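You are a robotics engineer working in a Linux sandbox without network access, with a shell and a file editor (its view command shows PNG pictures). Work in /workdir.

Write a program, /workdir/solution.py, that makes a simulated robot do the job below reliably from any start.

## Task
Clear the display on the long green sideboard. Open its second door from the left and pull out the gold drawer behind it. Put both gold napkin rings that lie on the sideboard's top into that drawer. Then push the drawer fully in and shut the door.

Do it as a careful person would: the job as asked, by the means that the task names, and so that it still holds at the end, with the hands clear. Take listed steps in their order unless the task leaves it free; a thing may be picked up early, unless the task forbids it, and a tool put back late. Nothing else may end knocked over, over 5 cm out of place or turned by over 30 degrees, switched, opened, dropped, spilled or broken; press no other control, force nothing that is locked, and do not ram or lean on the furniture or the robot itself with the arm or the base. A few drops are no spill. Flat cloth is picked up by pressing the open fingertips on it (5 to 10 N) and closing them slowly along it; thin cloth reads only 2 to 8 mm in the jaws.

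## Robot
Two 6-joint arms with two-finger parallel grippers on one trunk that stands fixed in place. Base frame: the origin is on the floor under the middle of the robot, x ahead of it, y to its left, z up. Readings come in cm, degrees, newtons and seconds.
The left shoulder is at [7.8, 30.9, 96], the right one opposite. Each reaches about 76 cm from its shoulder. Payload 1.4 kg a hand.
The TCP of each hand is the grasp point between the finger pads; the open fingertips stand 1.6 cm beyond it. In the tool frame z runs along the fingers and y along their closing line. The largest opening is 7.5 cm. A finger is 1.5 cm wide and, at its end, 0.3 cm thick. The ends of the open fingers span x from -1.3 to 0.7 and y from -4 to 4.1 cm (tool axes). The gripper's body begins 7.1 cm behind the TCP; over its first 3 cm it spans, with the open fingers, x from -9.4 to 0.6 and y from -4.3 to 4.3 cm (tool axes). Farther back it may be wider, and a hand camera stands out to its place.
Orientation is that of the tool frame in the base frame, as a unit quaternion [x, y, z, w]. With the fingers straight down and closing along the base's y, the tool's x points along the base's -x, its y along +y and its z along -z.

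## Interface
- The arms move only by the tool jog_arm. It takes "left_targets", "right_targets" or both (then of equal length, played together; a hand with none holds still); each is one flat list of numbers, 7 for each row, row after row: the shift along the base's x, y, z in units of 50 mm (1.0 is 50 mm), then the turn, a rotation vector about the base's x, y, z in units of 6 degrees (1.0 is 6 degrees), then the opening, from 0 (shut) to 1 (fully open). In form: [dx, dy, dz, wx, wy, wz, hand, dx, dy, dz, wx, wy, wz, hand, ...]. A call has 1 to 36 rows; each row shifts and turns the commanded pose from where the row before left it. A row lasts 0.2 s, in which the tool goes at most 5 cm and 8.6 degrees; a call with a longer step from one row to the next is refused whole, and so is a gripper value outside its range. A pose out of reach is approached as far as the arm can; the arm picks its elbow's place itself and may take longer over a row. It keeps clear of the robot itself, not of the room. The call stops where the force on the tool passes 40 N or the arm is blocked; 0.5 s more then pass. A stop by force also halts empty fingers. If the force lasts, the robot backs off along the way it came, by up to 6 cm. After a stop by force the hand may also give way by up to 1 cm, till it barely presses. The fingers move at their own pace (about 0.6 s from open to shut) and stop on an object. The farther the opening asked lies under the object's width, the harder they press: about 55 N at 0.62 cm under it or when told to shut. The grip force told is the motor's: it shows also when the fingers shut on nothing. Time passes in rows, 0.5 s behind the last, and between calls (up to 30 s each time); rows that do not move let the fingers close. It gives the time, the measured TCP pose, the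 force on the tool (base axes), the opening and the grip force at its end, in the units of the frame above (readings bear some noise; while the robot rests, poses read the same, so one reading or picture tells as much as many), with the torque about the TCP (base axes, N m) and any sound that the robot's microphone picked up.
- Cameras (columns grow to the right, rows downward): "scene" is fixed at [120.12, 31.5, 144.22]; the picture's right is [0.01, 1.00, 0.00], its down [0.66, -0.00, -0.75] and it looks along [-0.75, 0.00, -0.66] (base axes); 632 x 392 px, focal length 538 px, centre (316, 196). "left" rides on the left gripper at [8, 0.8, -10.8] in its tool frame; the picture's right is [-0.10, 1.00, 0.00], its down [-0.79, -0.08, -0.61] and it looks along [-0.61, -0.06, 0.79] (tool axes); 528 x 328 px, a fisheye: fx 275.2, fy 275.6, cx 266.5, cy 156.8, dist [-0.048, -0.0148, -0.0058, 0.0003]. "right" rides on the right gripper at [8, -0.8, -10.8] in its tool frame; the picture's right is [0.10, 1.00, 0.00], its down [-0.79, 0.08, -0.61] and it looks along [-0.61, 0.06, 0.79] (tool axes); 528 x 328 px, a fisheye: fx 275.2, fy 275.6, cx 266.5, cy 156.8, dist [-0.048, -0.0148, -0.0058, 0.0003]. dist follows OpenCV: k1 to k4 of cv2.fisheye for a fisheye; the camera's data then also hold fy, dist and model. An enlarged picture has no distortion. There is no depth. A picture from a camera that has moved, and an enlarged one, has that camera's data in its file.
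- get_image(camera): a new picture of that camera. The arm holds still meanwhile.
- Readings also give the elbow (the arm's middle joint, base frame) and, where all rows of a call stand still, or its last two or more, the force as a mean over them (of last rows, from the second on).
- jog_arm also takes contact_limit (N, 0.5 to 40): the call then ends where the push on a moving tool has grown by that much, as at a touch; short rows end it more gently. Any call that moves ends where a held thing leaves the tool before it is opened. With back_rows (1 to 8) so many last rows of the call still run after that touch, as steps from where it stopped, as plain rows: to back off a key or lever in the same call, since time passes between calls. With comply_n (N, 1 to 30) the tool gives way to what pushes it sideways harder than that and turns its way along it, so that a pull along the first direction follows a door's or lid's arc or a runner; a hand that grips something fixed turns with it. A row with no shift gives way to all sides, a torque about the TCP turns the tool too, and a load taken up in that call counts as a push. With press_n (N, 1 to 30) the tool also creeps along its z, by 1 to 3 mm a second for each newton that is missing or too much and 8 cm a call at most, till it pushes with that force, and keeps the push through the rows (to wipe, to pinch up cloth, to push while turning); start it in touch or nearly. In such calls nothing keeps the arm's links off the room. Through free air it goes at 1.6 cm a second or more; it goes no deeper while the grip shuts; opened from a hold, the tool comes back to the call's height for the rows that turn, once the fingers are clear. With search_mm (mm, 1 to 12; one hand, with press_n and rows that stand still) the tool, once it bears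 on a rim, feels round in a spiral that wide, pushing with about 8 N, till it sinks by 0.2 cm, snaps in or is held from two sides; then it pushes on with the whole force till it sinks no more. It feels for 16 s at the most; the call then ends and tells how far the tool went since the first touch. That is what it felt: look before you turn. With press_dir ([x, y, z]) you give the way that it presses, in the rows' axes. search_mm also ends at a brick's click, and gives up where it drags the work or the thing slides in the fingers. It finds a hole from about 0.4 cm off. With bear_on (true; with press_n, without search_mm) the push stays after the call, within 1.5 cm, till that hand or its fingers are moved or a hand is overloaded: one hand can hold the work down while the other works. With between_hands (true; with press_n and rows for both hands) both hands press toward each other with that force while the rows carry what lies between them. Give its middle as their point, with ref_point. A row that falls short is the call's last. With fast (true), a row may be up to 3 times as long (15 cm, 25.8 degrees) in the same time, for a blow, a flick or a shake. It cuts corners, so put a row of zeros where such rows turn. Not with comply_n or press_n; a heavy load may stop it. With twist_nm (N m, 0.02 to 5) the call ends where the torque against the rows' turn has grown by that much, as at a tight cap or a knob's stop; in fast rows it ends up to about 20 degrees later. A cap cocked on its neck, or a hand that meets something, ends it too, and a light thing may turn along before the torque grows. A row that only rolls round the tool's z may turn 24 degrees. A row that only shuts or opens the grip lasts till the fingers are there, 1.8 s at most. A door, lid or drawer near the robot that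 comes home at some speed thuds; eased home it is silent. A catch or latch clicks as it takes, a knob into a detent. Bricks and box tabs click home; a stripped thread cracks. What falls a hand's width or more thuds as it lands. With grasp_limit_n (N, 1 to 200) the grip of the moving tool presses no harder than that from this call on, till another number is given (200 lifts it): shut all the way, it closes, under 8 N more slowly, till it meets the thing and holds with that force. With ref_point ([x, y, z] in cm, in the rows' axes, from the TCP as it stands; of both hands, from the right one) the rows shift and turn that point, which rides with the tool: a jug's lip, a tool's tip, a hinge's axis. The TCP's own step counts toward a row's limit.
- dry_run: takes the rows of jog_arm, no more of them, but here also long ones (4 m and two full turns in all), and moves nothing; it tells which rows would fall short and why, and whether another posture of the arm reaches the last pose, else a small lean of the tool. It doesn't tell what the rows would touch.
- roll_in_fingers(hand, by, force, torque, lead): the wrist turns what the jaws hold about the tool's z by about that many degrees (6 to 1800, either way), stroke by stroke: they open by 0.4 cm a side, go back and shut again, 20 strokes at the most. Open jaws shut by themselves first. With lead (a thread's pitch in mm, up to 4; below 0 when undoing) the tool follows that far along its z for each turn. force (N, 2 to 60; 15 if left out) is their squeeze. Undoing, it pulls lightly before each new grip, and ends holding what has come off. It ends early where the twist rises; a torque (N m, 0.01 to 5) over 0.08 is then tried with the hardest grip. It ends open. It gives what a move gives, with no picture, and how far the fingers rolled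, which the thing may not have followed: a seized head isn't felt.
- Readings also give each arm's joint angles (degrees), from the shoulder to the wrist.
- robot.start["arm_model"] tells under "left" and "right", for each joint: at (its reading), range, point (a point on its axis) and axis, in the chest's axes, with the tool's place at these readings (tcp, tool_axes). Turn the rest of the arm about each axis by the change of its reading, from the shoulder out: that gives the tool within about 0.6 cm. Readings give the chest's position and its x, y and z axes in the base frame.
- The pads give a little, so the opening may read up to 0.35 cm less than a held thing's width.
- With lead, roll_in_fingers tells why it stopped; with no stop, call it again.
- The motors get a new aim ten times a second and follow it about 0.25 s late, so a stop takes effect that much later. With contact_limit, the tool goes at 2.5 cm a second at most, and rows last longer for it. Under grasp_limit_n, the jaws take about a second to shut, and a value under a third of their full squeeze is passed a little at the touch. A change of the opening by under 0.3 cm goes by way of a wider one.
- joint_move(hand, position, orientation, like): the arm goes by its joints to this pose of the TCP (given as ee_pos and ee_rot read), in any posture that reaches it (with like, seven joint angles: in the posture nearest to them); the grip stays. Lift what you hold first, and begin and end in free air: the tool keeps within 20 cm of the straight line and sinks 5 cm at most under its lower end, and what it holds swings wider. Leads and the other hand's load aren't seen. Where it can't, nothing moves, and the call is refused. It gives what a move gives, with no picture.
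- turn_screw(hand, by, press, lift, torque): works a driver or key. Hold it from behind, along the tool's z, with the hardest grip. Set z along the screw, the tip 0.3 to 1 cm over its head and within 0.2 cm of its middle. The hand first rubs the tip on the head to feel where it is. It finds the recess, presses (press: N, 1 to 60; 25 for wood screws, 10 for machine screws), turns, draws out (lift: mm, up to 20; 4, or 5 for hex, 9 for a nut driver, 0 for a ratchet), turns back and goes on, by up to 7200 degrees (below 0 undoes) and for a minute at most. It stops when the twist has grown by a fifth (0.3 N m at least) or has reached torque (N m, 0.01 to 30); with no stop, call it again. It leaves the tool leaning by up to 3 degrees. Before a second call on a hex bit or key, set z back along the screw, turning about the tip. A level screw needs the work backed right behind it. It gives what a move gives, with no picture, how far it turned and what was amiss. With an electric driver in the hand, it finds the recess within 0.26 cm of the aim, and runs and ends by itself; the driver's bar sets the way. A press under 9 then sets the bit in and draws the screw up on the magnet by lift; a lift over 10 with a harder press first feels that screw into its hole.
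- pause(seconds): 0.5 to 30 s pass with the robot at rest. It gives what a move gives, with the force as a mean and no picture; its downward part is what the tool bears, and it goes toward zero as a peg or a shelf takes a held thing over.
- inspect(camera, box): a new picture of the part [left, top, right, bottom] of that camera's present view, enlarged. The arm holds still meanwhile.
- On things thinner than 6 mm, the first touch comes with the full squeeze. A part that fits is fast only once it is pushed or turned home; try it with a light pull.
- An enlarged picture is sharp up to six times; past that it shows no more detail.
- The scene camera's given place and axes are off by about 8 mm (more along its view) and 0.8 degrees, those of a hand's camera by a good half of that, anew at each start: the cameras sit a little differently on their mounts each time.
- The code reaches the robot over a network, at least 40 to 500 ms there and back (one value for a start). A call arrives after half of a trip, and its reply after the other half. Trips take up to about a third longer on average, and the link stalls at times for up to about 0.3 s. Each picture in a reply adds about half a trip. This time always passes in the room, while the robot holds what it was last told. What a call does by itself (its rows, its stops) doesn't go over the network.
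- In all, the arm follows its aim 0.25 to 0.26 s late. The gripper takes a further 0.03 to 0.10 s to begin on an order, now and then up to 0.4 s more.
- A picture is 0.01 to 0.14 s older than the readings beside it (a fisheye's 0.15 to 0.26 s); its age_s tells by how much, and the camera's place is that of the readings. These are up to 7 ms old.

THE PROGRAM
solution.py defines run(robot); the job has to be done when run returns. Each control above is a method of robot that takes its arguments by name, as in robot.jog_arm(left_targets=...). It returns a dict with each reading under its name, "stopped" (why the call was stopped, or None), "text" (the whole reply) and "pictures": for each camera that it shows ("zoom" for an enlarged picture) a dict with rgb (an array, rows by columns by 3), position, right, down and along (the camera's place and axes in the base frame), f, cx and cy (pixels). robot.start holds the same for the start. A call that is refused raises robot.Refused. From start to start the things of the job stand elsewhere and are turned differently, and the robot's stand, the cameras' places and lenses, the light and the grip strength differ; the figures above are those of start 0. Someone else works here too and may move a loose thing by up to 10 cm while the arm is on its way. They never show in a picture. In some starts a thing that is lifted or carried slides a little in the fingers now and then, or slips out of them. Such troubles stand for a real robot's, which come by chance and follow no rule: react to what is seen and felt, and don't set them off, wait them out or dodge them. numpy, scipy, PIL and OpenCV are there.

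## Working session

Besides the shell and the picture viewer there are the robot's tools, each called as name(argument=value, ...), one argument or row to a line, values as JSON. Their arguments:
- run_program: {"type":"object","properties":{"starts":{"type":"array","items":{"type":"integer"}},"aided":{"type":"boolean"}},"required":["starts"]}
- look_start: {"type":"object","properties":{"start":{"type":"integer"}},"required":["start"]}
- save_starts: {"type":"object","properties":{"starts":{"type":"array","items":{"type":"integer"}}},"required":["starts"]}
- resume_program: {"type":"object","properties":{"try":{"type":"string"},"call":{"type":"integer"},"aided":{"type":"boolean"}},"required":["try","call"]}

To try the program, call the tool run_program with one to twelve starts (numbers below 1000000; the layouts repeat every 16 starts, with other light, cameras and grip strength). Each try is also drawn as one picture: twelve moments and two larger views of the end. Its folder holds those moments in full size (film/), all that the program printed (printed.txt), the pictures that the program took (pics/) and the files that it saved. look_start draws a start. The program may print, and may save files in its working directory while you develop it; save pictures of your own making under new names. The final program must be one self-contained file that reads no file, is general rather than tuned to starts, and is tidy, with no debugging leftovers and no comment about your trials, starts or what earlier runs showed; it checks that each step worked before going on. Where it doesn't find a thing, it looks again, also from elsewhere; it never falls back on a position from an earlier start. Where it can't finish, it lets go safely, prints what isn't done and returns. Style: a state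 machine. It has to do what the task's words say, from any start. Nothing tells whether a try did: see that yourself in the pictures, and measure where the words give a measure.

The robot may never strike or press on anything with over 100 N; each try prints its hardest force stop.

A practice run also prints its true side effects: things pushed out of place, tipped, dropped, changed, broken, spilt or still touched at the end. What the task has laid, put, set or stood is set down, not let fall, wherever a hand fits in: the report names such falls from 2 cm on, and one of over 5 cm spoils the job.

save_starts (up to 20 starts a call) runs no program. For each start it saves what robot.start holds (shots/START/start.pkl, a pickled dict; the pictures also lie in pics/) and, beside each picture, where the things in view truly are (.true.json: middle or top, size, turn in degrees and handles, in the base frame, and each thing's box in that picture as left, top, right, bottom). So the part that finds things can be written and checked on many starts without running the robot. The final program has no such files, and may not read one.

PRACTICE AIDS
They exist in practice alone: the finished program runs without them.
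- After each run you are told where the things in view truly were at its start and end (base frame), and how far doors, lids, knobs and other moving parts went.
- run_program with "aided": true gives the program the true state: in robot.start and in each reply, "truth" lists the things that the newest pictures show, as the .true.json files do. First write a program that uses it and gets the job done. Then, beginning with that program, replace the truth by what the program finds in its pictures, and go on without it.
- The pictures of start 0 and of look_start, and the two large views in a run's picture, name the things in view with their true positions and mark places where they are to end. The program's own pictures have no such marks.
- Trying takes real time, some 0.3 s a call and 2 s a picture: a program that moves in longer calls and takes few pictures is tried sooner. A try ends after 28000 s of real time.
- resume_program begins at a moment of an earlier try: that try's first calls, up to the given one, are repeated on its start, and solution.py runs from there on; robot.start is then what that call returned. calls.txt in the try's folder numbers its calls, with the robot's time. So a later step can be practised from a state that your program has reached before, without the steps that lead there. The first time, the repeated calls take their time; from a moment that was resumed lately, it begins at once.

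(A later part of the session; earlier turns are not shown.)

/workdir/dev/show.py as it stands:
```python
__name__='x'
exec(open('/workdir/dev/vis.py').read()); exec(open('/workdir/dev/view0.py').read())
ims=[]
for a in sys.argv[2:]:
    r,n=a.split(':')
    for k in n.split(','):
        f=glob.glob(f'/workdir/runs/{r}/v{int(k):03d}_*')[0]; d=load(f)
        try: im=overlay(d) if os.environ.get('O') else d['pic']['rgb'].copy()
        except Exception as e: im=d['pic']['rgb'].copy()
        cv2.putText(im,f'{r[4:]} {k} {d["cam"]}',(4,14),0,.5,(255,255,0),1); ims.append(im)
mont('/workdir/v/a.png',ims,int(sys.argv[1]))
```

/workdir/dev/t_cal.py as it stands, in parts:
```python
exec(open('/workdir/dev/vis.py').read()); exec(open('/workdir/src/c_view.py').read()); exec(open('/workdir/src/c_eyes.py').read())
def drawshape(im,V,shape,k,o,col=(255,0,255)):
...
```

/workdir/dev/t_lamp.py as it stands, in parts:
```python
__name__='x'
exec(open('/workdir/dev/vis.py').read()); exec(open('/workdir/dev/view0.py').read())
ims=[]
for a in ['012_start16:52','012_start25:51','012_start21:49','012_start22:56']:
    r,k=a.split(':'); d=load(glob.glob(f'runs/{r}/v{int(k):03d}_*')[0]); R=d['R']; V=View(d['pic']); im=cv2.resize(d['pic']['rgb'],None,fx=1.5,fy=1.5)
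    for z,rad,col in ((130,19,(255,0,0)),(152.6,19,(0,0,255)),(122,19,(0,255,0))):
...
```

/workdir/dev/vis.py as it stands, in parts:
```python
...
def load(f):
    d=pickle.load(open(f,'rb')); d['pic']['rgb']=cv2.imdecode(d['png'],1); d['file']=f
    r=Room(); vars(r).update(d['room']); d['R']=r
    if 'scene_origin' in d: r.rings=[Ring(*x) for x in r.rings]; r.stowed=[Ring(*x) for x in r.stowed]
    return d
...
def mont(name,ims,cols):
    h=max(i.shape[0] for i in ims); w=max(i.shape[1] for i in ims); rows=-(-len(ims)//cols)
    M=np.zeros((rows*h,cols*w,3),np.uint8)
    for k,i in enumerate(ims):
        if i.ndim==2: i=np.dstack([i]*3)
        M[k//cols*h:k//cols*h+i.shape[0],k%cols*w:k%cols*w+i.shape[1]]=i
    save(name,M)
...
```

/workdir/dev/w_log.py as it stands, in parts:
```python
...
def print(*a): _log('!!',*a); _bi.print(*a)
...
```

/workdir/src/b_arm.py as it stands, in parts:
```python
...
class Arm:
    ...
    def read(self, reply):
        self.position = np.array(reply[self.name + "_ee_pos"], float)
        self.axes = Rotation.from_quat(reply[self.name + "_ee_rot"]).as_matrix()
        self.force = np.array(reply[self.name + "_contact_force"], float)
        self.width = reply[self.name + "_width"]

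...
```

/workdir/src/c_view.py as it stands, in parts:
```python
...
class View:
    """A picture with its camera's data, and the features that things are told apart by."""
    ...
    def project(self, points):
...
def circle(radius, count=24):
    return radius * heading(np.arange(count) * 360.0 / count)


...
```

run_program(
  starts=[0,3,23,24,27,28,29,30,31],
  aided=true,
)

```text
start 0: the program ran to its end; ended at 307 s after 150 calls; force stops 0; side effects: none; picture: runs/013_start0/film.png
truly, at the start (base frame, cm): second sideboard door middle [57.3, 61.7, 48.4], turned to 0.0 degrees (shut 0.0, open 100.0); napkin ring middle [34.4, 69.8, 77.2], turned -10.0 degrees; napkin ring middle [27.8, 76.1, 77.2], turned 69.0 degrees; small marble obelisk middle [19.3, 82.0, 80.5], turned 0.0 degrees
truly, at the end (base frame, cm): second sideboard door middle [57.3, 61.7, 48.4], turned to -0.0 degrees (shut 0.0, open 100.0)
truly, parts that move: second sideboard door turns from 0 (shut) to 100 (open) degrees: 0 at the start, 0 to 81.6 on the way, -0 at the end; first sideboard door turns from 0 (shut) to 108 (open) degrees: 0 at the start, 0 to 0 on the way, 0 at the end; coaster drawer slides from 0 (shut) to 280 (open) mm: 0 at the start, 0 to 182 on the way, -0 at the end; napkin drawer slides from 0 (shut) to 280 (open) mm: 0 at the start, 0 to 0 on the way, 0 at the end; left lamp price tag turns from -2 (shut) to 150 (open) degrees: -0 at the start, -0 to -0 on the way, -0 at the end
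stow_ring: the left arm was stopped (stopped in row 5 (left hand): the held thing left the tool; the commanded pose is now the measured one)
The job is done.

start 3: the program ran to its end; ended at 322 s after 204 calls; force stops 0; side effects: none; picture: runs/013_start3/film.png
truly, at the start (base frame, cm): second sideboard door middle [55.8, 3.1, 48.4], turned to 0.0 degrees (shut 0.0, open 100.0); napkin ring middle [60.4, 14.4, 77.2], turned -127.0 degrees; napkin ring middle [50.3, 17.2, 77.2], turned -36.0 degrees; left lamp price tag middle [43.7, 50.0, 111.6], turned to -0.0 degrees (shut -2.0, open 150.0); left marble lamp middle [39.6, 54.0, 114.3], turned -45.0 degrees; small marble obelisk middle [58.8, 36.1, 80.5], turned -45.0 degrees
truly, at the end (base frame, cm): second sideboard door middle [54.5, -30.8, 48.4], turned to 87.1 degrees (shut 0.0, open 100.0); coaster drawer middle [55.6, 4.8, 64.8], slid to 22.12 (shut 0.0, open 28.0); napkin ring middle [50.4, -7.0, 65.2], turned -170.0 degrees; inner drawer top [54.1, 3.4, 64.0], turned -45.0 degrees; napkin ring middle [46.2, -2.7, 65.2], turned -58.0 degrees; left marble lamp middle [39.6, 54.0, 114.3], turned -45.0 degrees; small marble obelisk middle [58.8, 36.1, 80.5], turned -45.0 degrees; napkin drawer middle [37.3, 54.3, 64.8], slid to 0.0 (shut 0.0, open 28.0); marble coaster middle [38.8, 10.5, 64.4], turned -45.0 degrees
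truly, parts that move: second sideboard door turns from 0 (shut) to 100 (open) degrees: 0 at the start, 0 to 87.1 on the way, 87.1 at the end; left lamp price tag turns from -2 (shut) to 150 (open) degrees: -0 at the start, -0 to -0 on the way, -0 at the end; first sideboard door turns from 0 (shut) to 108 (open) degrees: 0 at the start, 0 to 0 on the way, 0 at the end; coaster drawer slides from 0 (shut) to 280 (open) mm: 0 at the start, 0 to 221.2 on the way, 221.2 at the end; napkin drawer slides from 0 (shut) to 280 (open) mm: 0 at the start, 0 to 0 on the way, 0 at the end
Not done: put both rings into the drawer; push the drawer in; shut the door

start 23: the program ran to its end; ended at 318 s after 136 calls; force stops 0; side effects: none; picture: runs/013_start23/film.png
truly, at the start (base frame, cm): second sideboard door middle [62.9, 17.2, 48.4], turned to 0.0 degrees (shut 0.0, open 100.0); napkin ring middle [61.4, 24.6, 77.2], turned -140.0 degrees; napkin ring middle [57.5, 40.5, 77.2], turned 6.0 degrees; small marble obelisk middle [66.6, 51.1, 80.5], turned -45.0 degrees; left marble lamp middle [46.6, 68.2, 114.3], turned -45.0 degrees
truly, at the end (base frame, cm): second sideboard door middle [62.9, 17.2, 48.4], turned to -0.0 degrees (shut 0.0, open 100.0); left marble lamp middle [46.6, 68.2, 114.3], turned -45.0 degrees
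truly, parts that move: second sideboard door turns from 0 (shut) to 100 (open) degrees: 0 at the start, 0 to 90.5 on the way, -0 at the end; first sideboard door turns from 0 (shut) to 108 (open) degrees: 0 at the start, 0 to 0 on the way, 0 at the end; coaster drawer slides from 0 (shut) to 280 (open) mm: 0 at the start, 0 to 212.7 on the way, -0 at the end; left lamp price tag turns from -2 (shut) to 150 (open) degrees: -0 at the start, -0 to -0 on the way, -0 at the end; napkin drawer slides from 0 (shut) to 280 (open) mm: 0 at the start, 0 to 0 on the way, 0 at the end
The job is done.

start 24: the program ran to its end; ended at 413 s after 206 calls; force stops 0; side effects: none; picture: runs/013_start24/film.png
truly, at the start (base frame, cm): second sideboard door middle [62.9, 24.3, 48.4], turned to 0.0 degrees (shut 0.0, open 100.0); napkin ring middle [62.3, 43.5, 77.2], turned -145.0 degrees; napkin ring middle [53.3, 52.5, 77.2], turned 69.0 degrees
truly, at the end (base frame, cm): second sideboard door middle [62.9, 24.3, 48.4], turned to 0.0 degrees (shut 0.0, open 100.0); napkin ring middle [76.4, 43.4, 77.2], turned -173.0 degrees; small marble obelisk middle [55.1, 60.9, 80.5], turned -45.0 degrees
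truly, parts that move: second sideboard door turns from 0 (shut) to 100 (open) degrees: 0 at the start, 0 to 90.3 on the way, 0 at the end; first sideboard door turns from 0 (shut) to 108 (open) degrees: 0 at the start, 0 to 0 on the way, 0 at the end; napkin drawer slides from 0 (shut) to 280 (open) mm: 0 at the start, 0 to 0 on the way, 0 at the end; coaster drawer slides from 0 (shut) to 280 (open) mm: 0 at the start, 0 to 228 on the way, -0 at the end; left lamp price tag turns from -2 (shut) to 150 (open) degrees: -0 at the start, -0 to -0 on the way, -0 at the end; third sideboard door turns from 0 (shut) to 100 (open) degrees: 0 at the start, 0 to 0 on the way, 0 at the end
pick_ring: the fingers missed the ring
pick_ring: the fingers missed the ring
pick_ring: the fingers missed the ring
pick_ring: the fingers missed the ring
a ring is not seen anywhere within reach
Not done: put both rings into the drawer

start 27: the program ran to its end; ended at 181 s after 110 calls; force stops 0; side effects: none; picture: runs/013_start27/film.png
truly, at the start (base frame, cm): second sideboard door middle [59.4, 27.8, 48.4], turned to 0.0 degrees (shut 0.0, open 100.0); napkin ring middle [72.3, 27.9, 77.2], turned 138.0 degrees; napkin ring middle [61.0, 41.9, 77.2], turned 31.0 degrees
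truly, at the end (base frame, cm): second sideboard door middle [58.5, -6.7, 48.4], turned to 88.8 degrees (shut 0.0, open 100.0); coaster drawer middle [59.0, 29.4, 64.8], slid to 22.27 (shut 0.0, open 28.0); napkin ring middle [79.5, 27.6, 77.2], turned 135.0 degrees; inner drawer top [57.6, 28.0, 64.0], turned -45.0 degrees; napkin ring middle [61.0, 41.9, 77.2], turned 31.0 degrees; marble coaster middle [42.2, 35.2, 64.4], turned -45.0 degrees
truly, parts that move: second sideboard door turns from 0 (shut) to 100 (open) degrees: 0 at the start, 0 to 88.8 on the way, 88.8 at the end; first sideboard door turns from 0 (shut) to 108 (open) degrees: 0 at the start, 0 to 0 on the way, 0 at the end; coaster drawer slides from 0 (shut) to 280 (open) mm: 0 at the start, 0 to 223 on the way, 222.7 at the end
Not done: put both rings into the drawer; push the drawer in; shut the door

start 28: the program ran to its end; ended at 292 s after 125 calls; force stops 0; side effects: none; picture: runs/013_start28/film.png
truly, at the start (base frame, cm): second sideboard door middle [62.9, 24.3, 48.4], turned to 0.0 degrees (shut 0.0, open 100.0); napkin ring middle [58.2, 48.2, 77.2], turned -159.0 degrees; napkin ring middle [48.8, 53.3, 77.2], turned 141.0 degrees; small marble obelisk middle [54.9, 61.0, 80.5], turned -45.0 degrees
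truly, at the end (base frame, cm): second sideboard door middle [62.9, 24.3, 48.4], turned to 0.0 degrees (shut 0.0, open 100.0); small marble obelisk middle [54.9, 61.0, 80.5], turned -45.0 degrees
truly, parts that move: second sideboard door turns from 0 (shut) to 100 (open) degrees: 0 at the start, 0 to 89.3 on the way, 0 at the end; first sideboard door turns from 0 (shut) to 108 (open) degrees: 0 at the start, 0 to 0 on the way, 0 at the end; coaster drawer slides from 0 (shut) to 280 (open) mm: 0 at the start, 0 to 233.9 on the way, -0 at the end; napkin drawer slides from 0 (shut) to 280 (open) mm: 0 at the start, 0 to 0 on the way, 0 at the end; left lamp price tag turns from -2 (shut) to 150 (open) degrees: -0 at the start, -0 to -0 on the way, -0 at the end
The job is done.

start 29: the program ran to its end; ended at 307 s after 139 calls; force stops 0; side effects: none; picture: runs/013_start29/film.png
truly, at the start (base frame, cm): second sideboard door middle [62.9, 17.2, 48.4], turned to 0.0 degrees (shut 0.0, open 100.0); napkin ring middle [71.3, 26.0, 77.2], turned 42.0 degrees; napkin ring middle [70.6, 16.8, 77.2], turned -65.0 degrees; small marble obelisk middle [66.7, 42.2, 80.5], turned -45.0 degrees
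truly, at the end (base frame, cm): second sideboard door middle [62.9, 17.2, 48.4], turned to -0.0 degrees (shut 0.0, open 100.0); left marble lamp middle [46.7, 68.2, 114.3], turned -45.0 degrees
truly, parts that move: second sideboard door turns from 0 (shut) to 100 (open) degrees: 0 at the start, 0 to 89.6 on the way, -0 at the end; first sideboard door turns from 0 (shut) to 108 (open) degrees: 0 at the start, 0 to 0 on the way, 0 at the end; napkin drawer slides from 0 (shut) to 280 (open) mm: 0 at the start, 0 to 0 on the way, 0 at the end; coaster drawer slides from 0 (shut) to 280 (open) mm: 0 at the start, 0 to 228.9 on the way, -0 at the end; left lamp price tag turns from -2 (shut) to 150 (open) degrees: -0 at the start, -0 to -0 on the way, -0 at the end
The job is done.

start 30: the program ran to its end; ended at 326 s after 137 calls; force stops 0; side effects: none; picture: runs/013_start30/film.png
truly, at the start (base frame, cm): second sideboard door middle [62.9, 24.3, 48.4], turned to 0.0 degrees (shut 0.0, open 100.0); napkin ring middle [61.9, 40.4, 77.2], turned -154.0 degrees; napkin ring middle [50.3, 53.2, 77.2], turned -31.0 degrees; small marble obelisk middle [52.5, 63.4, 80.5], turned -45.0 degrees
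truly, at the end (base frame, cm): second sideboard door middle [62.9, 24.3, 48.4], turned to -0.0 degrees (shut 0.0, open 100.0); small marble obelisk middle [52.5, 63.4, 80.5], turned -45.0 degrees
truly, parts that move: second sideboard door turns from 0 (shut) to 100 (open) degrees: 0 at the start, 0 to 88.9 on the way, -0 at the end; first sideboard door turns from 0 (shut) to 108 (open) degrees: 0 at the start, 0 to 0 on the way, 0 at the end; napkin drawer slides from 0 (shut) to 280 (open) mm: 0 at the start, 0 to 0 on the way, 0 at the end; coaster drawer slides from 0 (shut) to 280 (open) mm: 0 at the start, 0 to 227.2 on the way, -0 at the end; left lamp price tag turns from -2 (shut) to 150 (open) degrees: -0 at the start, -0 to -0 on the way, -0 at the end
The job is done.

start 31: the program ran to its end; ended at 340 s after 148 calls; force stops 0; side effects: none; picture: runs/013_start31/film.png
truly, at the start (base frame, cm): second sideboard door middle [55.8, 10.1, 48.4], turned to 0.0 degrees (shut 0.0, open 100.0); napkin ring middle [66.4, 13.6, 77.2], turned -26.0 degrees; napkin ring middle [56.3, 14.4, 77.2], turned 63.0 degrees; small marble obelisk middle [61.0, 33.7, 80.5], turned -45.0 degrees
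truly, at the end (base frame, cm): second sideboard door middle [55.8, 10.1, 48.4], turned to -0.0 degrees (shut 0.0, open 100.0); coaster drawer middle [71.2, 27.5, 64.8], slid to -0.0 (shut 0.0, open 28.0); left marble lamp middle [39.6, 61.1, 114.3], turned -45.0 degrees; left lamp price tag middle [43.7, 57.0, 111.6], turned to -0.0 degrees (shut -2.0, open 150.0); small marble obelisk middle [61.0, 33.7, 80.5], turned -45.0 degrees; napkin drawer middle [37.3, 61.4, 64.8], slid to 0.0 (shut 0.0, open 28.0)
truly, parts that move: second sideboard door turns from 0 (shut) to 100 (open) degrees: 0 at the start, 0 to 90.5 on the way, -0 at the end; left lamp price tag turns from -2 (shut) to 150 (open) degrees: -0 at the start, -0 to -0 on the way, -0 at the end; first sideboard door turns from 0 (shut) to 108 (open) degrees: 0 at the start, 0 to 0 on the way, 0 at the end; coaster drawer slides from 0 (shut) to 280 (open) mm: 0 at the start, 0 to 220.9 on the way, -0 at the end; napkin drawer slides from 0 (shut) to 280 (open) mm: 0 at the start, 0 to 0 on the way, 0 at the end
The job is done.
```

```bash
cd /workdir; cat > dev/part.sh <<'E'
#!/bin/bash
# part.sh run from to : compact log lines between call numbers
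awk -v a=$2 -v b=$3 '{ if (match($0,/#[0-9]+/)) n=substr($0,RSTART+1,RLENGTH-1)+0; if (n>=a && n<=b && $1!="end") print }' runs/$1/log.txt | sed -E "s/\(\(\[/[/g; s/\]\), 'flat'\)/]/g; s/\(\[/[/g; s/\]\)/]/g; s/  +/ /g; s/\[ /[/g; s/ ,/,/g; s/ \]/]/g; s/([0-9]\.[0-9]{2})[0-9]+/\1/g; s/\[0. 0. 1.\]//; s/orn \[.*TRUE/T/" | cut -c1-${4:-150}
E
chmod +x dev/part.sh; dev/part.sh 013_start24 55 135
```

```text
 -- survey #56 [[[-2.9, 16.4, 78.6]], []] T [[7.8, 16.5, 77.2], [-5., 16.6, 77.2]]
== find_rings #56
 -- survey #58 [[[-3., 16.7, 78.5], [-1.8, 14.4, 79.3]], []] T [[7.8, 16.5, 77.2], [-5., 16.6, 77.2]]
== pick_ring #58
 #59 128s l n=10 [-1.6 13.4 84.8] lag [0. -0.5 -0.8] F [-1. -2. -2.] w 6.8 t26 e49 
 -- ring #61 [-4.2 16.2 79.]  T [[7.8, 16.5, 77.2], [-5., 16.6, 77.2]]
 #62 131s l n=3 [-3.4 14.8 83.3] lag [0.1 0. 0.1] F [4. 9. -1.] w 6.8 t27 e52 
 -- ring #64 [-4.4 16.1 78.9]  T [[7.8, 16.5, 77.2], [-5., 16.6, 77.2]]
 #65 135s l n=8 [-4.1 16. 80.8] lag [0.1 0.2 0.8] F [-0. -2. 1.] w 6.8 t28 e54 
 #66 136s l n=1 [-4.2 15.7 79.8] lag [0.2 0.1 0.7] F [1. 0. 2.] w 6.8 t28 e55 
 #67 138s l n=3 [-4.2 15.7 79.8] lag [0.1 0.1 0.7] F [1. -2. 2.] w 4.3 t28 e56 
== stow_ring #67
 #68 140s l n=4 [-4.2 15.2 82.7] lag [0. -0.5 -1.1] F [5. 10. -2.] w 4.3 t27 e51 
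 #69 146s l n=25 [17.5 -7.7 68.5] lag [-0.4 0. 0.3] F [-2. -1. 2.] w 4.3 t27 e83 
 #70 148s l n=6 [18.7 -6.9 67.7] lag [0.9 0.8 2.3] F [-5. -3. 11.] w 4.3 t30 e81 
 #71 149s l n=2 [19. -6.7 67.7] lag [1.2 1. 2.7] F [-5. -3. 11.] w 4.3 t30 e80 
 #72 150s l n=3 [18.4 -7.1 66.2] lag [0.6 0.6 1.2] F [-1. -0. 5.] w 5.89 t29 e80 
 #73 152s l n=8 [17.3 -7.8 76.4] lag [-0.5 -0. -0.7] F [4. 3. -3.] w 5.89 t27 e83 
== check_ring #73
 #74 154s l n=3 [14.5 -8.6 82.] lag [-0.1 0.1 0.4] F [0. -0. -0.] w 7.49 t11 e65 
 -- survey #76 [[], [[21., -6.3, 66.7]]] T [[7.8, 16.5, 77.2], [20.5, -5.9, 65.2]]
== find_rings #76
 -- survey #78 [[], [[21., -6.3, 66.7]]] T [[7.8, 16.5, 77.2], [20.5, -5.9, 65.2]]
 -- survey #80 [[], [[20.9, -6.6, 65.2]]] T [[7.8, 16.5, 77.2], [20.5, -5.9, 65.2]]
 #81 163s l n=10 [-11.6 -16.8 97.] lag [0.2 0.2 0.1] F [4. 3. 1.] w 7.49 t2 e101 
 -- survey #83 [[[8.1, 15.6, 77.2]], [[20.9, -6.6, 65.2]]] T [[7.8, 16.5, 77.2], [20.5, -5.9, 65.2]]
== pick_ring #83
 #84 168s l n=11 [6.2 12.6 85.8] lag [-0. -0.1 0.4] F [-5. -9. 0.] w 6.79 t30 e57 
 -- ring #86 [7.1 15.9 79.2]  T [[7.8, 16.5, 77.2], [20.5, -5.9, 65.2]]
 #87 172s l n=3 [6.1 14.2 83.8] lag [-0.1 -0.1 0.4] F [-4. -6. 0.] w 6.79 t30 e53 
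 #88 173s l n=1 [6.1 14.3 83.5] lag [-0.1 -0.1 0.4] F [-2. -5. 1.] w 6.79 t30 e53 
 -- ring #90 [7. 15.8 79.1]  T [[7.8, 16.5, 77.2], [20.5, -5.9, 65.2]]
 #91 177s l n=8 [6.8 15.4 80.1] lag [-0. -0.1 0.4] F [-5. -7. 2.] w 6.79 t30 e50 
 #92 179s l n=3 [7.1 15.7 80.1] lag [0.2 0.1 0.4] F [-4. -6. 1.] w 0.0 t30 e49 
 #93 180s l n=3 [7. 15.7 80.2] lag [0.2 0.2 0.4] F [-2. -3. 1.] w 6.79 t31 e49 
!! pick_ring: the fingers missed the ring
== find_rings #93
 -- survey #95 [[[9., 20.7, 78.3], 'SIDE -225')], []] T [[9.1, 20.1, 77.2], [20.5, -5.9, 65.2]]
== pick_ring #95
 #97 192s l n=37 [11.1 15.5 84.3] lag [0.3 -0. 0.4] F [-10. -9. -0.] w 6.79 t51 e41 
 -- ring #99 [9.9 18.6 78.7]  T [[9.1, 20.1, 77.2], [20.5, -5.9, 65.2]]
== pick_ring #99
 #100 202s l n=29 [7.1 15.5 84.3] lag [-0.1 -0.2 -0.8] F [-3. -3. -2.] w 6.79 t35 e54 
 -- ring #102 [8.2 19.2 79.5]  T [[9.1, 20.1, 77.2], [20.5, -5.9, 65.2]]
 #103 206s l n=3 [6.9 17.7 83.8] lag [0.1 -0. 0.3] F [-3. -7. -1.] w 6.79 t36 e49 
 -- ring #105 [7.9 19.3 79.2]  T [[9.1, 20.1, 77.2], [20.5, -5.9, 65.2]]
 #106 210s l n=8 [7.6 19. 80.6] lag [-0. -0. 0.4] F [-4. -7. 1.] w 6.79 t36 e43 
 #107 211s l n=1 [7.7 18.9 80.2] lag [0. -0.1 0.4] F [-6. -12. 0.] w 6.79 t36 e43 
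 #108 212s l n=3 [7.8 19.2 80.4] lag [0.1 0.2 0.6] F [1. 1. 1.] w 0.0 t36 e42 
 #109 214s l n=3 [7.8 19.2 80.4] lag [0.1 0.2 0.5] F [-1. -3. 1.] w 6.76 t36 e42 
!! pick_ring: the fingers missed the ring
== find_rings #109
 -- survey #111 [[], []] T [[13.9, 23.4, 77.2], [20.5, -5.9, 65.2]]
 -- survey #113 [[[14.1, 22.6, 77.2]], [[20.9, -6.6, 65.2]]] T [[13.9, 23.4, 77.2], [20.5, -5.9, 65.2]]
== pick_ring #113
 #114 225s l n=30 [9.3 19.1 84.6] lag [-0.1 -0.1 0.2] F [-0. -0. -1.] w 6.76 t48 e54 
 -- ring #116 [12.4 22.4 79.3]  T [[13.9, 23.4, 77.2], [20.5, -5.9, 65.2]]
 #117 228s l n=2 [9.9 20.6 83.6] lag [0.1 0.1 0.5] F [-6. -10. 0.] w 6.76 t49 e49 
 #118 229s l n=1 [9.8 20.6 83.4] lag [0.2 0.2 0.8] F [-1. -3. 2.] w 6.76 t49 e49 
 -- ring #120 [12.1 22.5 79.1]  T [[13.9, 23.4, 77.2], [20.5, -5.9, 65.2]]
 #121 233s l n=7 [10.9 22. 80.4] lag [-0.1 0.3 0.6] F [-4. -9. 1.] w 6.76 t49 e41 
 #122 235s l n=3 [10.9 22. 80.4] lag [-0. 0.3 0.6] F [-0. 0. 1.] w 0.0 t49 e41 
 #123 237s l n=3 [10.9 22. 80.3] lag [-0. 0.3 0.6] F [1. 3. 1.] w 6.78 t49 e41 
!! pick_ring: the fingers missed the ring
 #124 239s l n=7 [6.6 18.8 84.] lag [-0. -0.1 -0.9] F [2. 5. -2.] w 6.78 t47 e60 
== find_rings #124
 -- survey #126 [[], []] T [[14.2, 24., 77.2], [20.5, -5.9, 65.2]]
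 -- survey #128 [[[14.4, 23.1, 77.2]], [[20.9, -6.6, 65.2]]] T [[14.2, 24., 77.2], [20.5, -5.9, 65.2]]
== pick_ring #128
 #129 244s l n=1 [8.5 19.4 86.2] lag [-0.2 0.5 1.1] F [-6. -11. -0.] w 6.78 t46 e51 
 -- ring #131 [12.8 23.1 79.3]  T [[14.2, 24., 77.2], [20.5, -5.9, 65.2]]
== pick_ring #131
 #132 247s l n=2 [8.1 20.7 84.] lag [-0.2 -0.1 0.1] F [-5. -12. 1.] w 6.78 t51 e49 
 -- ring #134 [12.1 23.4 79.1]  T [[14.2, 24., 77.2], [20.5, -5.9, 65.2]]
== pick_ring #134
 #135 250s l n=1 [7.8 21. 84.1] lag [0.2 0. 0.3] F [-1. -1. 2.] w 6.78 t51 e49 
```

```bash
cd /workdir && dev/part.sh 013_start27 52 80; echo; dev/part.sh 013_start3 58 204 | grep -v -E "^==|^ #" | head -40
```

```text
 -- survey #53 [[[30.9, 11.7, 74.9]], []] T [[31.5, 11.3, 77.2], [13.6, 13.3, 77.2]]
== find_rings #53
 -- survey #55 [[[30.8, 11.7, 74.9]], []] T [[31.5, 11.3, 77.2], [13.6, 13.3, 77.2]]
== pick_ring #55
 #56 122s l n=9 [29. 7.1 84.9] lag [0.3 -0.2 0.8] F [-7. -6. 1.] w 6.75 t48 e52 
 -- ring #58 [31.1 12.1 76.1]  T [[31.5, 11.3, 77.2], [13.6, 13.3, 77.2]]
 #59 126s l n=5 [30. 9.8 79.9] lag [0. -0.2 0.3] F [-8. -6. 1.] w 6.75 t48 e40 
 -- measure_ring #61 None 
 #62 130s l n=7 [28.8 7.5 85.6] lag [0.1 0.3 -0.6] F [4. 3. -2.] w 6.75 t47 e49 
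== find_rings #62
 -- survey #64 [[[36.5, 16.5, 75.7]], []] T [[36.8, 16.2, 77.2], [13.6, 13.3, 77.2]]
== pick_ring #64
 #65 133s l n=2 [32.5 8.2 85.2] lag [0.3 0.2 1.1] F [-6. -4. 2.] w 6.75 t61 e55 
 -- ring #67 [36.7 16.9 75.7]  T [[36.8, 16.2, 77.2], [13.6, 13.3, 77.2]]
== pick_ring #67
 #68 136s l n=1 [32.6 8.4 84.6] lag [0.1 -0. 0.5] F [-6. -5. 1.] w 6.75 t60 e54 
 -- ring #70 [36.7 17.2 75.7]  T [[36.8, 16.2, 77.2], [13.6, 13.3, 77.2]]
== pick_ring #70
 #71 139s l n=1 [32.6 8.5 84.6] lag [0.2 -0.1 0.6] F [-5. -4. 1.] w 6.75 t60 e53 
 -- ring #73 [36.6 17.3 75.7]  T [[36.8, 16.2, 77.2], [13.6, 13.3, 77.2]]
== pick_ring #73
 #74 142s l n=1 [32.7 8.6 84.7] lag [0.3 -0.1 0.7] F [-6. -4. 2.] w 6.75 t60 e53 
 -- ring #76 [36.5 17.1 75.8]  T [[36.8, 16.2, 77.2], [13.6, 13.3, 77.2]]
== pick_ring #76
 #77 145s l n=1 [32.7 8.6 84.7] lag [0.4 -0. 0.7] F [-6. -5. 1.] w 6.75 t60 e53 
 -- ring #79 [36.6 17.2 75.7]  T [[36.8, 16.2, 77.2], [13.6, 13.3, 77.2]]
== pick_ring #79
 #80 148s l n=1 [32.7 8.7 84.7] lag [0.3 -0. 0.6] F [-6. -5. 1.] w 6.75 t60 e52 

 -- measure_knob #58 [21.26 -14.9 66.28] 
 -- survey #62 [[[7.6, 9.3, 78.5]], []] T [[17., 15.2, 77.2], [8., 9.8, 77.2]]
 -- survey #64 [[[7.6, 9.6, 78.4]], []] T [[17., 15.2, 77.2], [8., 9.8, 77.2]]
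 -- ring #67 [6.8 9. 76.8]  T [[17., 15.2, 77.2], [8., 9.8, 77.2]]
 -- ring #71 [7.1 9.1 76.7]  T [[17., 15.2, 77.2], [8., 9.8, 77.2]]
 -- survey #82 [[[15.9, 15.1, 77.2]], [[17.6, -7., 65.8]]] T [[17., 15.2, 77.2], [19.7, -6.7, 65.2]]
 -- survey #84 [[[15.9, 15., 77.3]], [[17.6, -7., 65.8]]] T [[17., 15.2, 77.2], [19.7, -6.7, 65.2]]
 -- ring #87 [15.9 14.4 76.5]  T [[17., 15.2, 77.2], [19.7, -6.7, 65.2]]
 -- ring #91 [16.2 14.6 76.4]  T [[17., 15.2, 77.2], [19.7, -6.7, 65.2]]
 -- survey #101 [[], [[23.5, -7., 65.4], 'SIDE -173')]] T [[25.7, -6.8, 65.2], [19.7, -6.9, 65.2]]
 -- survey #103 [[], [[23.3, -7., 65.6], 'SIDE -173')]] T [[25.7, -6.8, 65.2], [19.7, -6.9, 65.2]]
 -- ring #107 [24.6 -6.9 65.6]  T [[25.7, -6.8, 65.2], [19.7, -6.9, 65.2]]
 -- measure_ring #111 None 
 -- survey #113 [[], []] T [[25.7, -6.8, 65.2], [19.7, -6.9, 65.2]]
 -- survey #115 [[], [[19.1, -4.2, 65.2], [25.2, -4., 65.2]]] T [[25.7, -6.8, 65.2], [19.7, -6.9, 65.2]]
 -- measure_ring #120 None 
 -- survey #122 [[], []] T [[25.7, -6.8, 65.2], [19.7, -6.9, 65.2]]
 -- survey #124 [[], [[19.1, -4.2, 65.2], [25.1, -3.9, 65.2]]] T [[25.7, -6.8, 65.2], [19.7, -6.9, 65.2]]
 -- measure_ring #127 None 
 -- survey #129 [[], []] T [[25.7, -6.8, 65.2], [19.7, -6.9, 65.2]]
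 -- survey #131 [[], [[19.1, -4.2, 65.2], [25.2, -3.9, 65.2]]] T [[25.7, -6.8, 65.2], [19.7, -6.9, 65.2]]
 -- measure_ring #134 None 
 -- survey #136 [[], []] T [[25.7, -6.8, 65.2], [19.7, -6.9, 65.2]]
 -- survey #138 [[], [[19.1, -4.2, 65.2], [25.1, -3.9, 65.2]]] T [[25.7, -6.8, 65.2], [19.7, -6.9, 65.2]]
 -- measure_ring #141 None 
 -- survey #143 [[], []] T [[25.7, -6.8, 65.2], [19.7, -6.9, 65.2]]
 -- survey #145 [[], [[19.1, -4.2, 65.2], [25.2, -3.9, 65.2]]] T [[25.7, -6.8, 65.2], [19.7, -6.9, 65.2]]
 -- measure_ring #148 None 
 -- survey #150 [[], []] T [[25.7, -6.8, 65.2], [19.7, -6.9, 65.2]]
 -- survey #152 [[], [[19.1, -4.2, 65.2], [25.1, -3.9, 65.2]]] T [[25.7, -6.8, 65.2], [19.7, -6.9, 65.2]]
 -- measure_ring #155 None 
 -- survey #157 [[], []] T [[25.7, -6.8, 65.2], [19.7, -6.9, 65.2]]
 -- survey #159 [[], [[19.1, -4.2, 65.2], [25.2, -3.9, 65.2]]] T [[25.7, -6.8, 65.2], [19.7, -6.9, 65.2]]
 -- measure_ring #162 None 
 -- survey #164 [[], []] T [[25.7, -6.8, 65.2], [19.7, -6.9, 65.2]]
 -- survey #166 [[], [[19.1, -4.2, 65.2], [25.1, -3.9, 65.2]]] T [[25.7, -6.8, 65.2], [19.7, -6.9, 65.2]]
 -- measure_ring #169 None 
 -- survey #171 [[], []] T [[25.7, -6.8, 65.2], [19.7, -6.9, 65.2]]
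 -- survey #173 [[], [[19.1, -4.2, 65.2], [25.1, -3.9, 65.2]]] T [[25.7, -6.8, 65.2], [19.7, -6.9, 65.2]]
 -- measure_ring #176 None 
```

```bash
cd /workdir && python3 dev/show.py 3 013_start3:101,111,120 013_start24:90 013_start27:58,61
```

```text
(no output)
```

View /workdir/v/a.png

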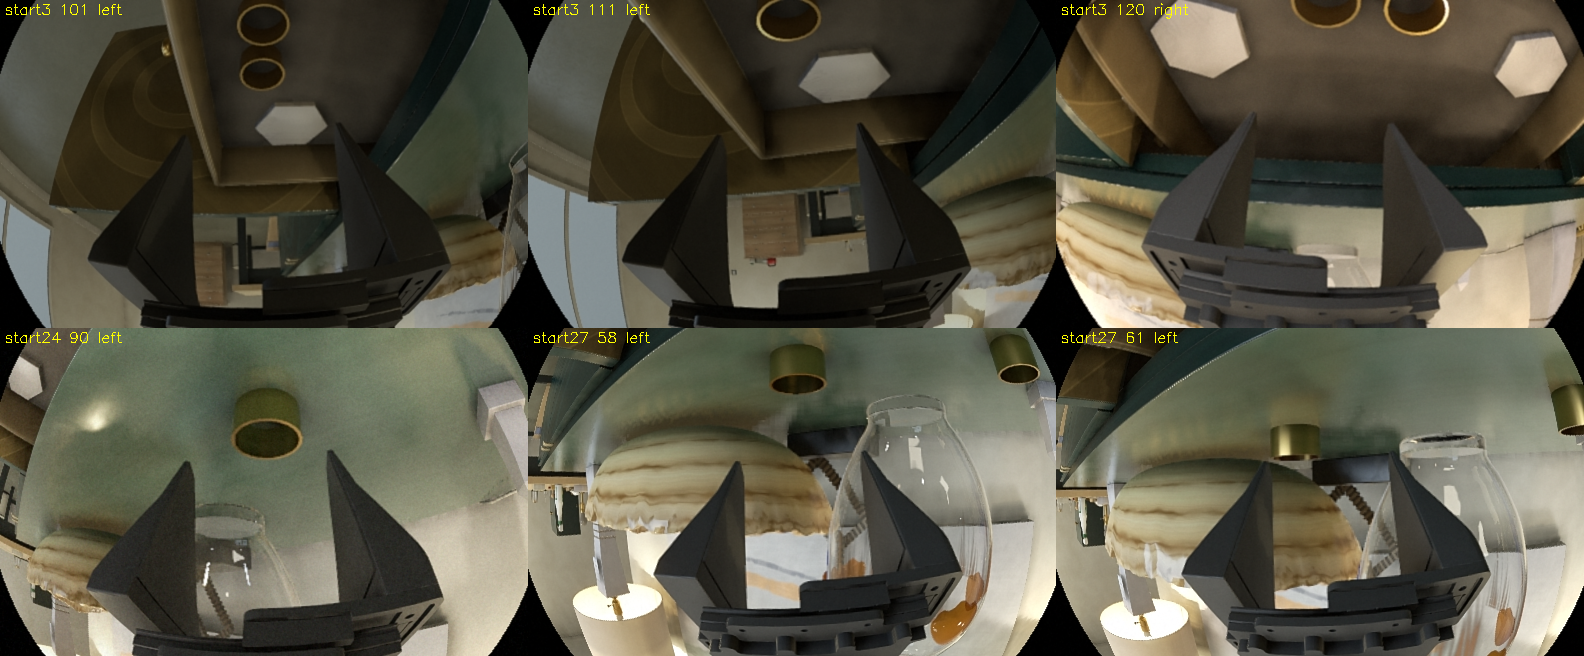

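```bash
cd /workdir && cat > dev/t_tip.py <<'E'
__name__='x'
exec(open('/workdir/dev/vis.py').read()); exec(open('/workdir/src/c_view.py').read())
ims=[]
for a in ['013_start24:90','013_start27:58','011_start19:72','012_start26:72','012_start18:68','012_start21:62','012_start26:47','012_start18:16']:
    r,k=a.split(':'); d=load(glob.glob(f'runs/{r}/v{int(k):03d}_*')[0]); V=View(d['pic']); c=d['cam']; st=d['state']
    p=np.array(st[c+'_ee_pos']); A=Rotation.from_quat(st[c+'_ee_rot']).as_matrix(); w=st[c+'_width']
    print(a,c,w,'f',V.focal,V.centre,'cam in tool',(A.T@(V.position-p)).round(2),(A.T@V.axes[:,2]).round(3))
    K=3; x0,y0=160,90
    im=cv2.resize((255*(d['pic']['rgb'][y0:y0+120,x0:x0+220]/255.)**.6).astype(np.uint8),None,fx=K,fy=K,interpolation=cv2.INTER_CUBIC)
    for s in(-1,1):
        for P,col in (([(0.7,s*w/2,z) for z in np.arange(1.6,-5,-.4)],(255,0,255)),([(0.7,s*(w/2+.3),1.6)],(255,0,0)),([(x,s*w/2,1.6) for x in np.arange(-1.3,.6,.4)],(0,255,255))):
            for q in V.project(p+np.array(P)@A.T): cv2.circle(im,tuple(np.round((q+.5-[x0,y0])*K).astype(int)),2,col,-1)
    cv2.putText(im,a[4:]+c,(4,14),0,.5,(255,255,0),1); ims.append(im)
mont('v/a.png',ims,2)
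E
python3 dev/t_tip.py
```

```text
013_start24:90 left 6.79 f [275.2 275.6] [266.5 156.8] cam in tool [  7.98   0.73 -10.78] [-0.61 -0.06  0.79]
013_start27:58 left 6.75 f [275.2 275.6] [266.5 156.8] cam in tool [  7.97   0.82 -10.77] [-0.61 -0.06  0.79]
011_start19:72 left 6.8 f [275.2 275.6] [266.5 156.8] cam in tool [  8.     0.78 -10.82] [-0.61 -0.06  0.79]
012_start26:72 left 6.8 f [275.2 275.6] [266.5 156.8] cam in tool [  7.98   0.76 -10.75] [-0.61 -0.06  0.79]
012_start18:68 left 6.76 f [275.2 275.6] [266.5 156.8] cam in tool [  7.98   0.76 -10.81] [-0.61 -0.06  0.79]
012_start21:62 left 6.8 f [275.2 275.6] [266.5 156.8] cam in tool [  7.95   0.82 -10.78] [-0.61 -0.06  0.79]
012_start26:47 right 4.5 f [275.2 275.6] [266.5 156.8] cam in tool [  8.02  -0.72 -10.8 ] [-0.61  0.06  0.79]
012_start18:16 right 6.01 f [275.2 275.6] [266.5 156.8] cam in tool [  7.96  -0.78 -10.69] [-0.61  0.06  0.79]
```

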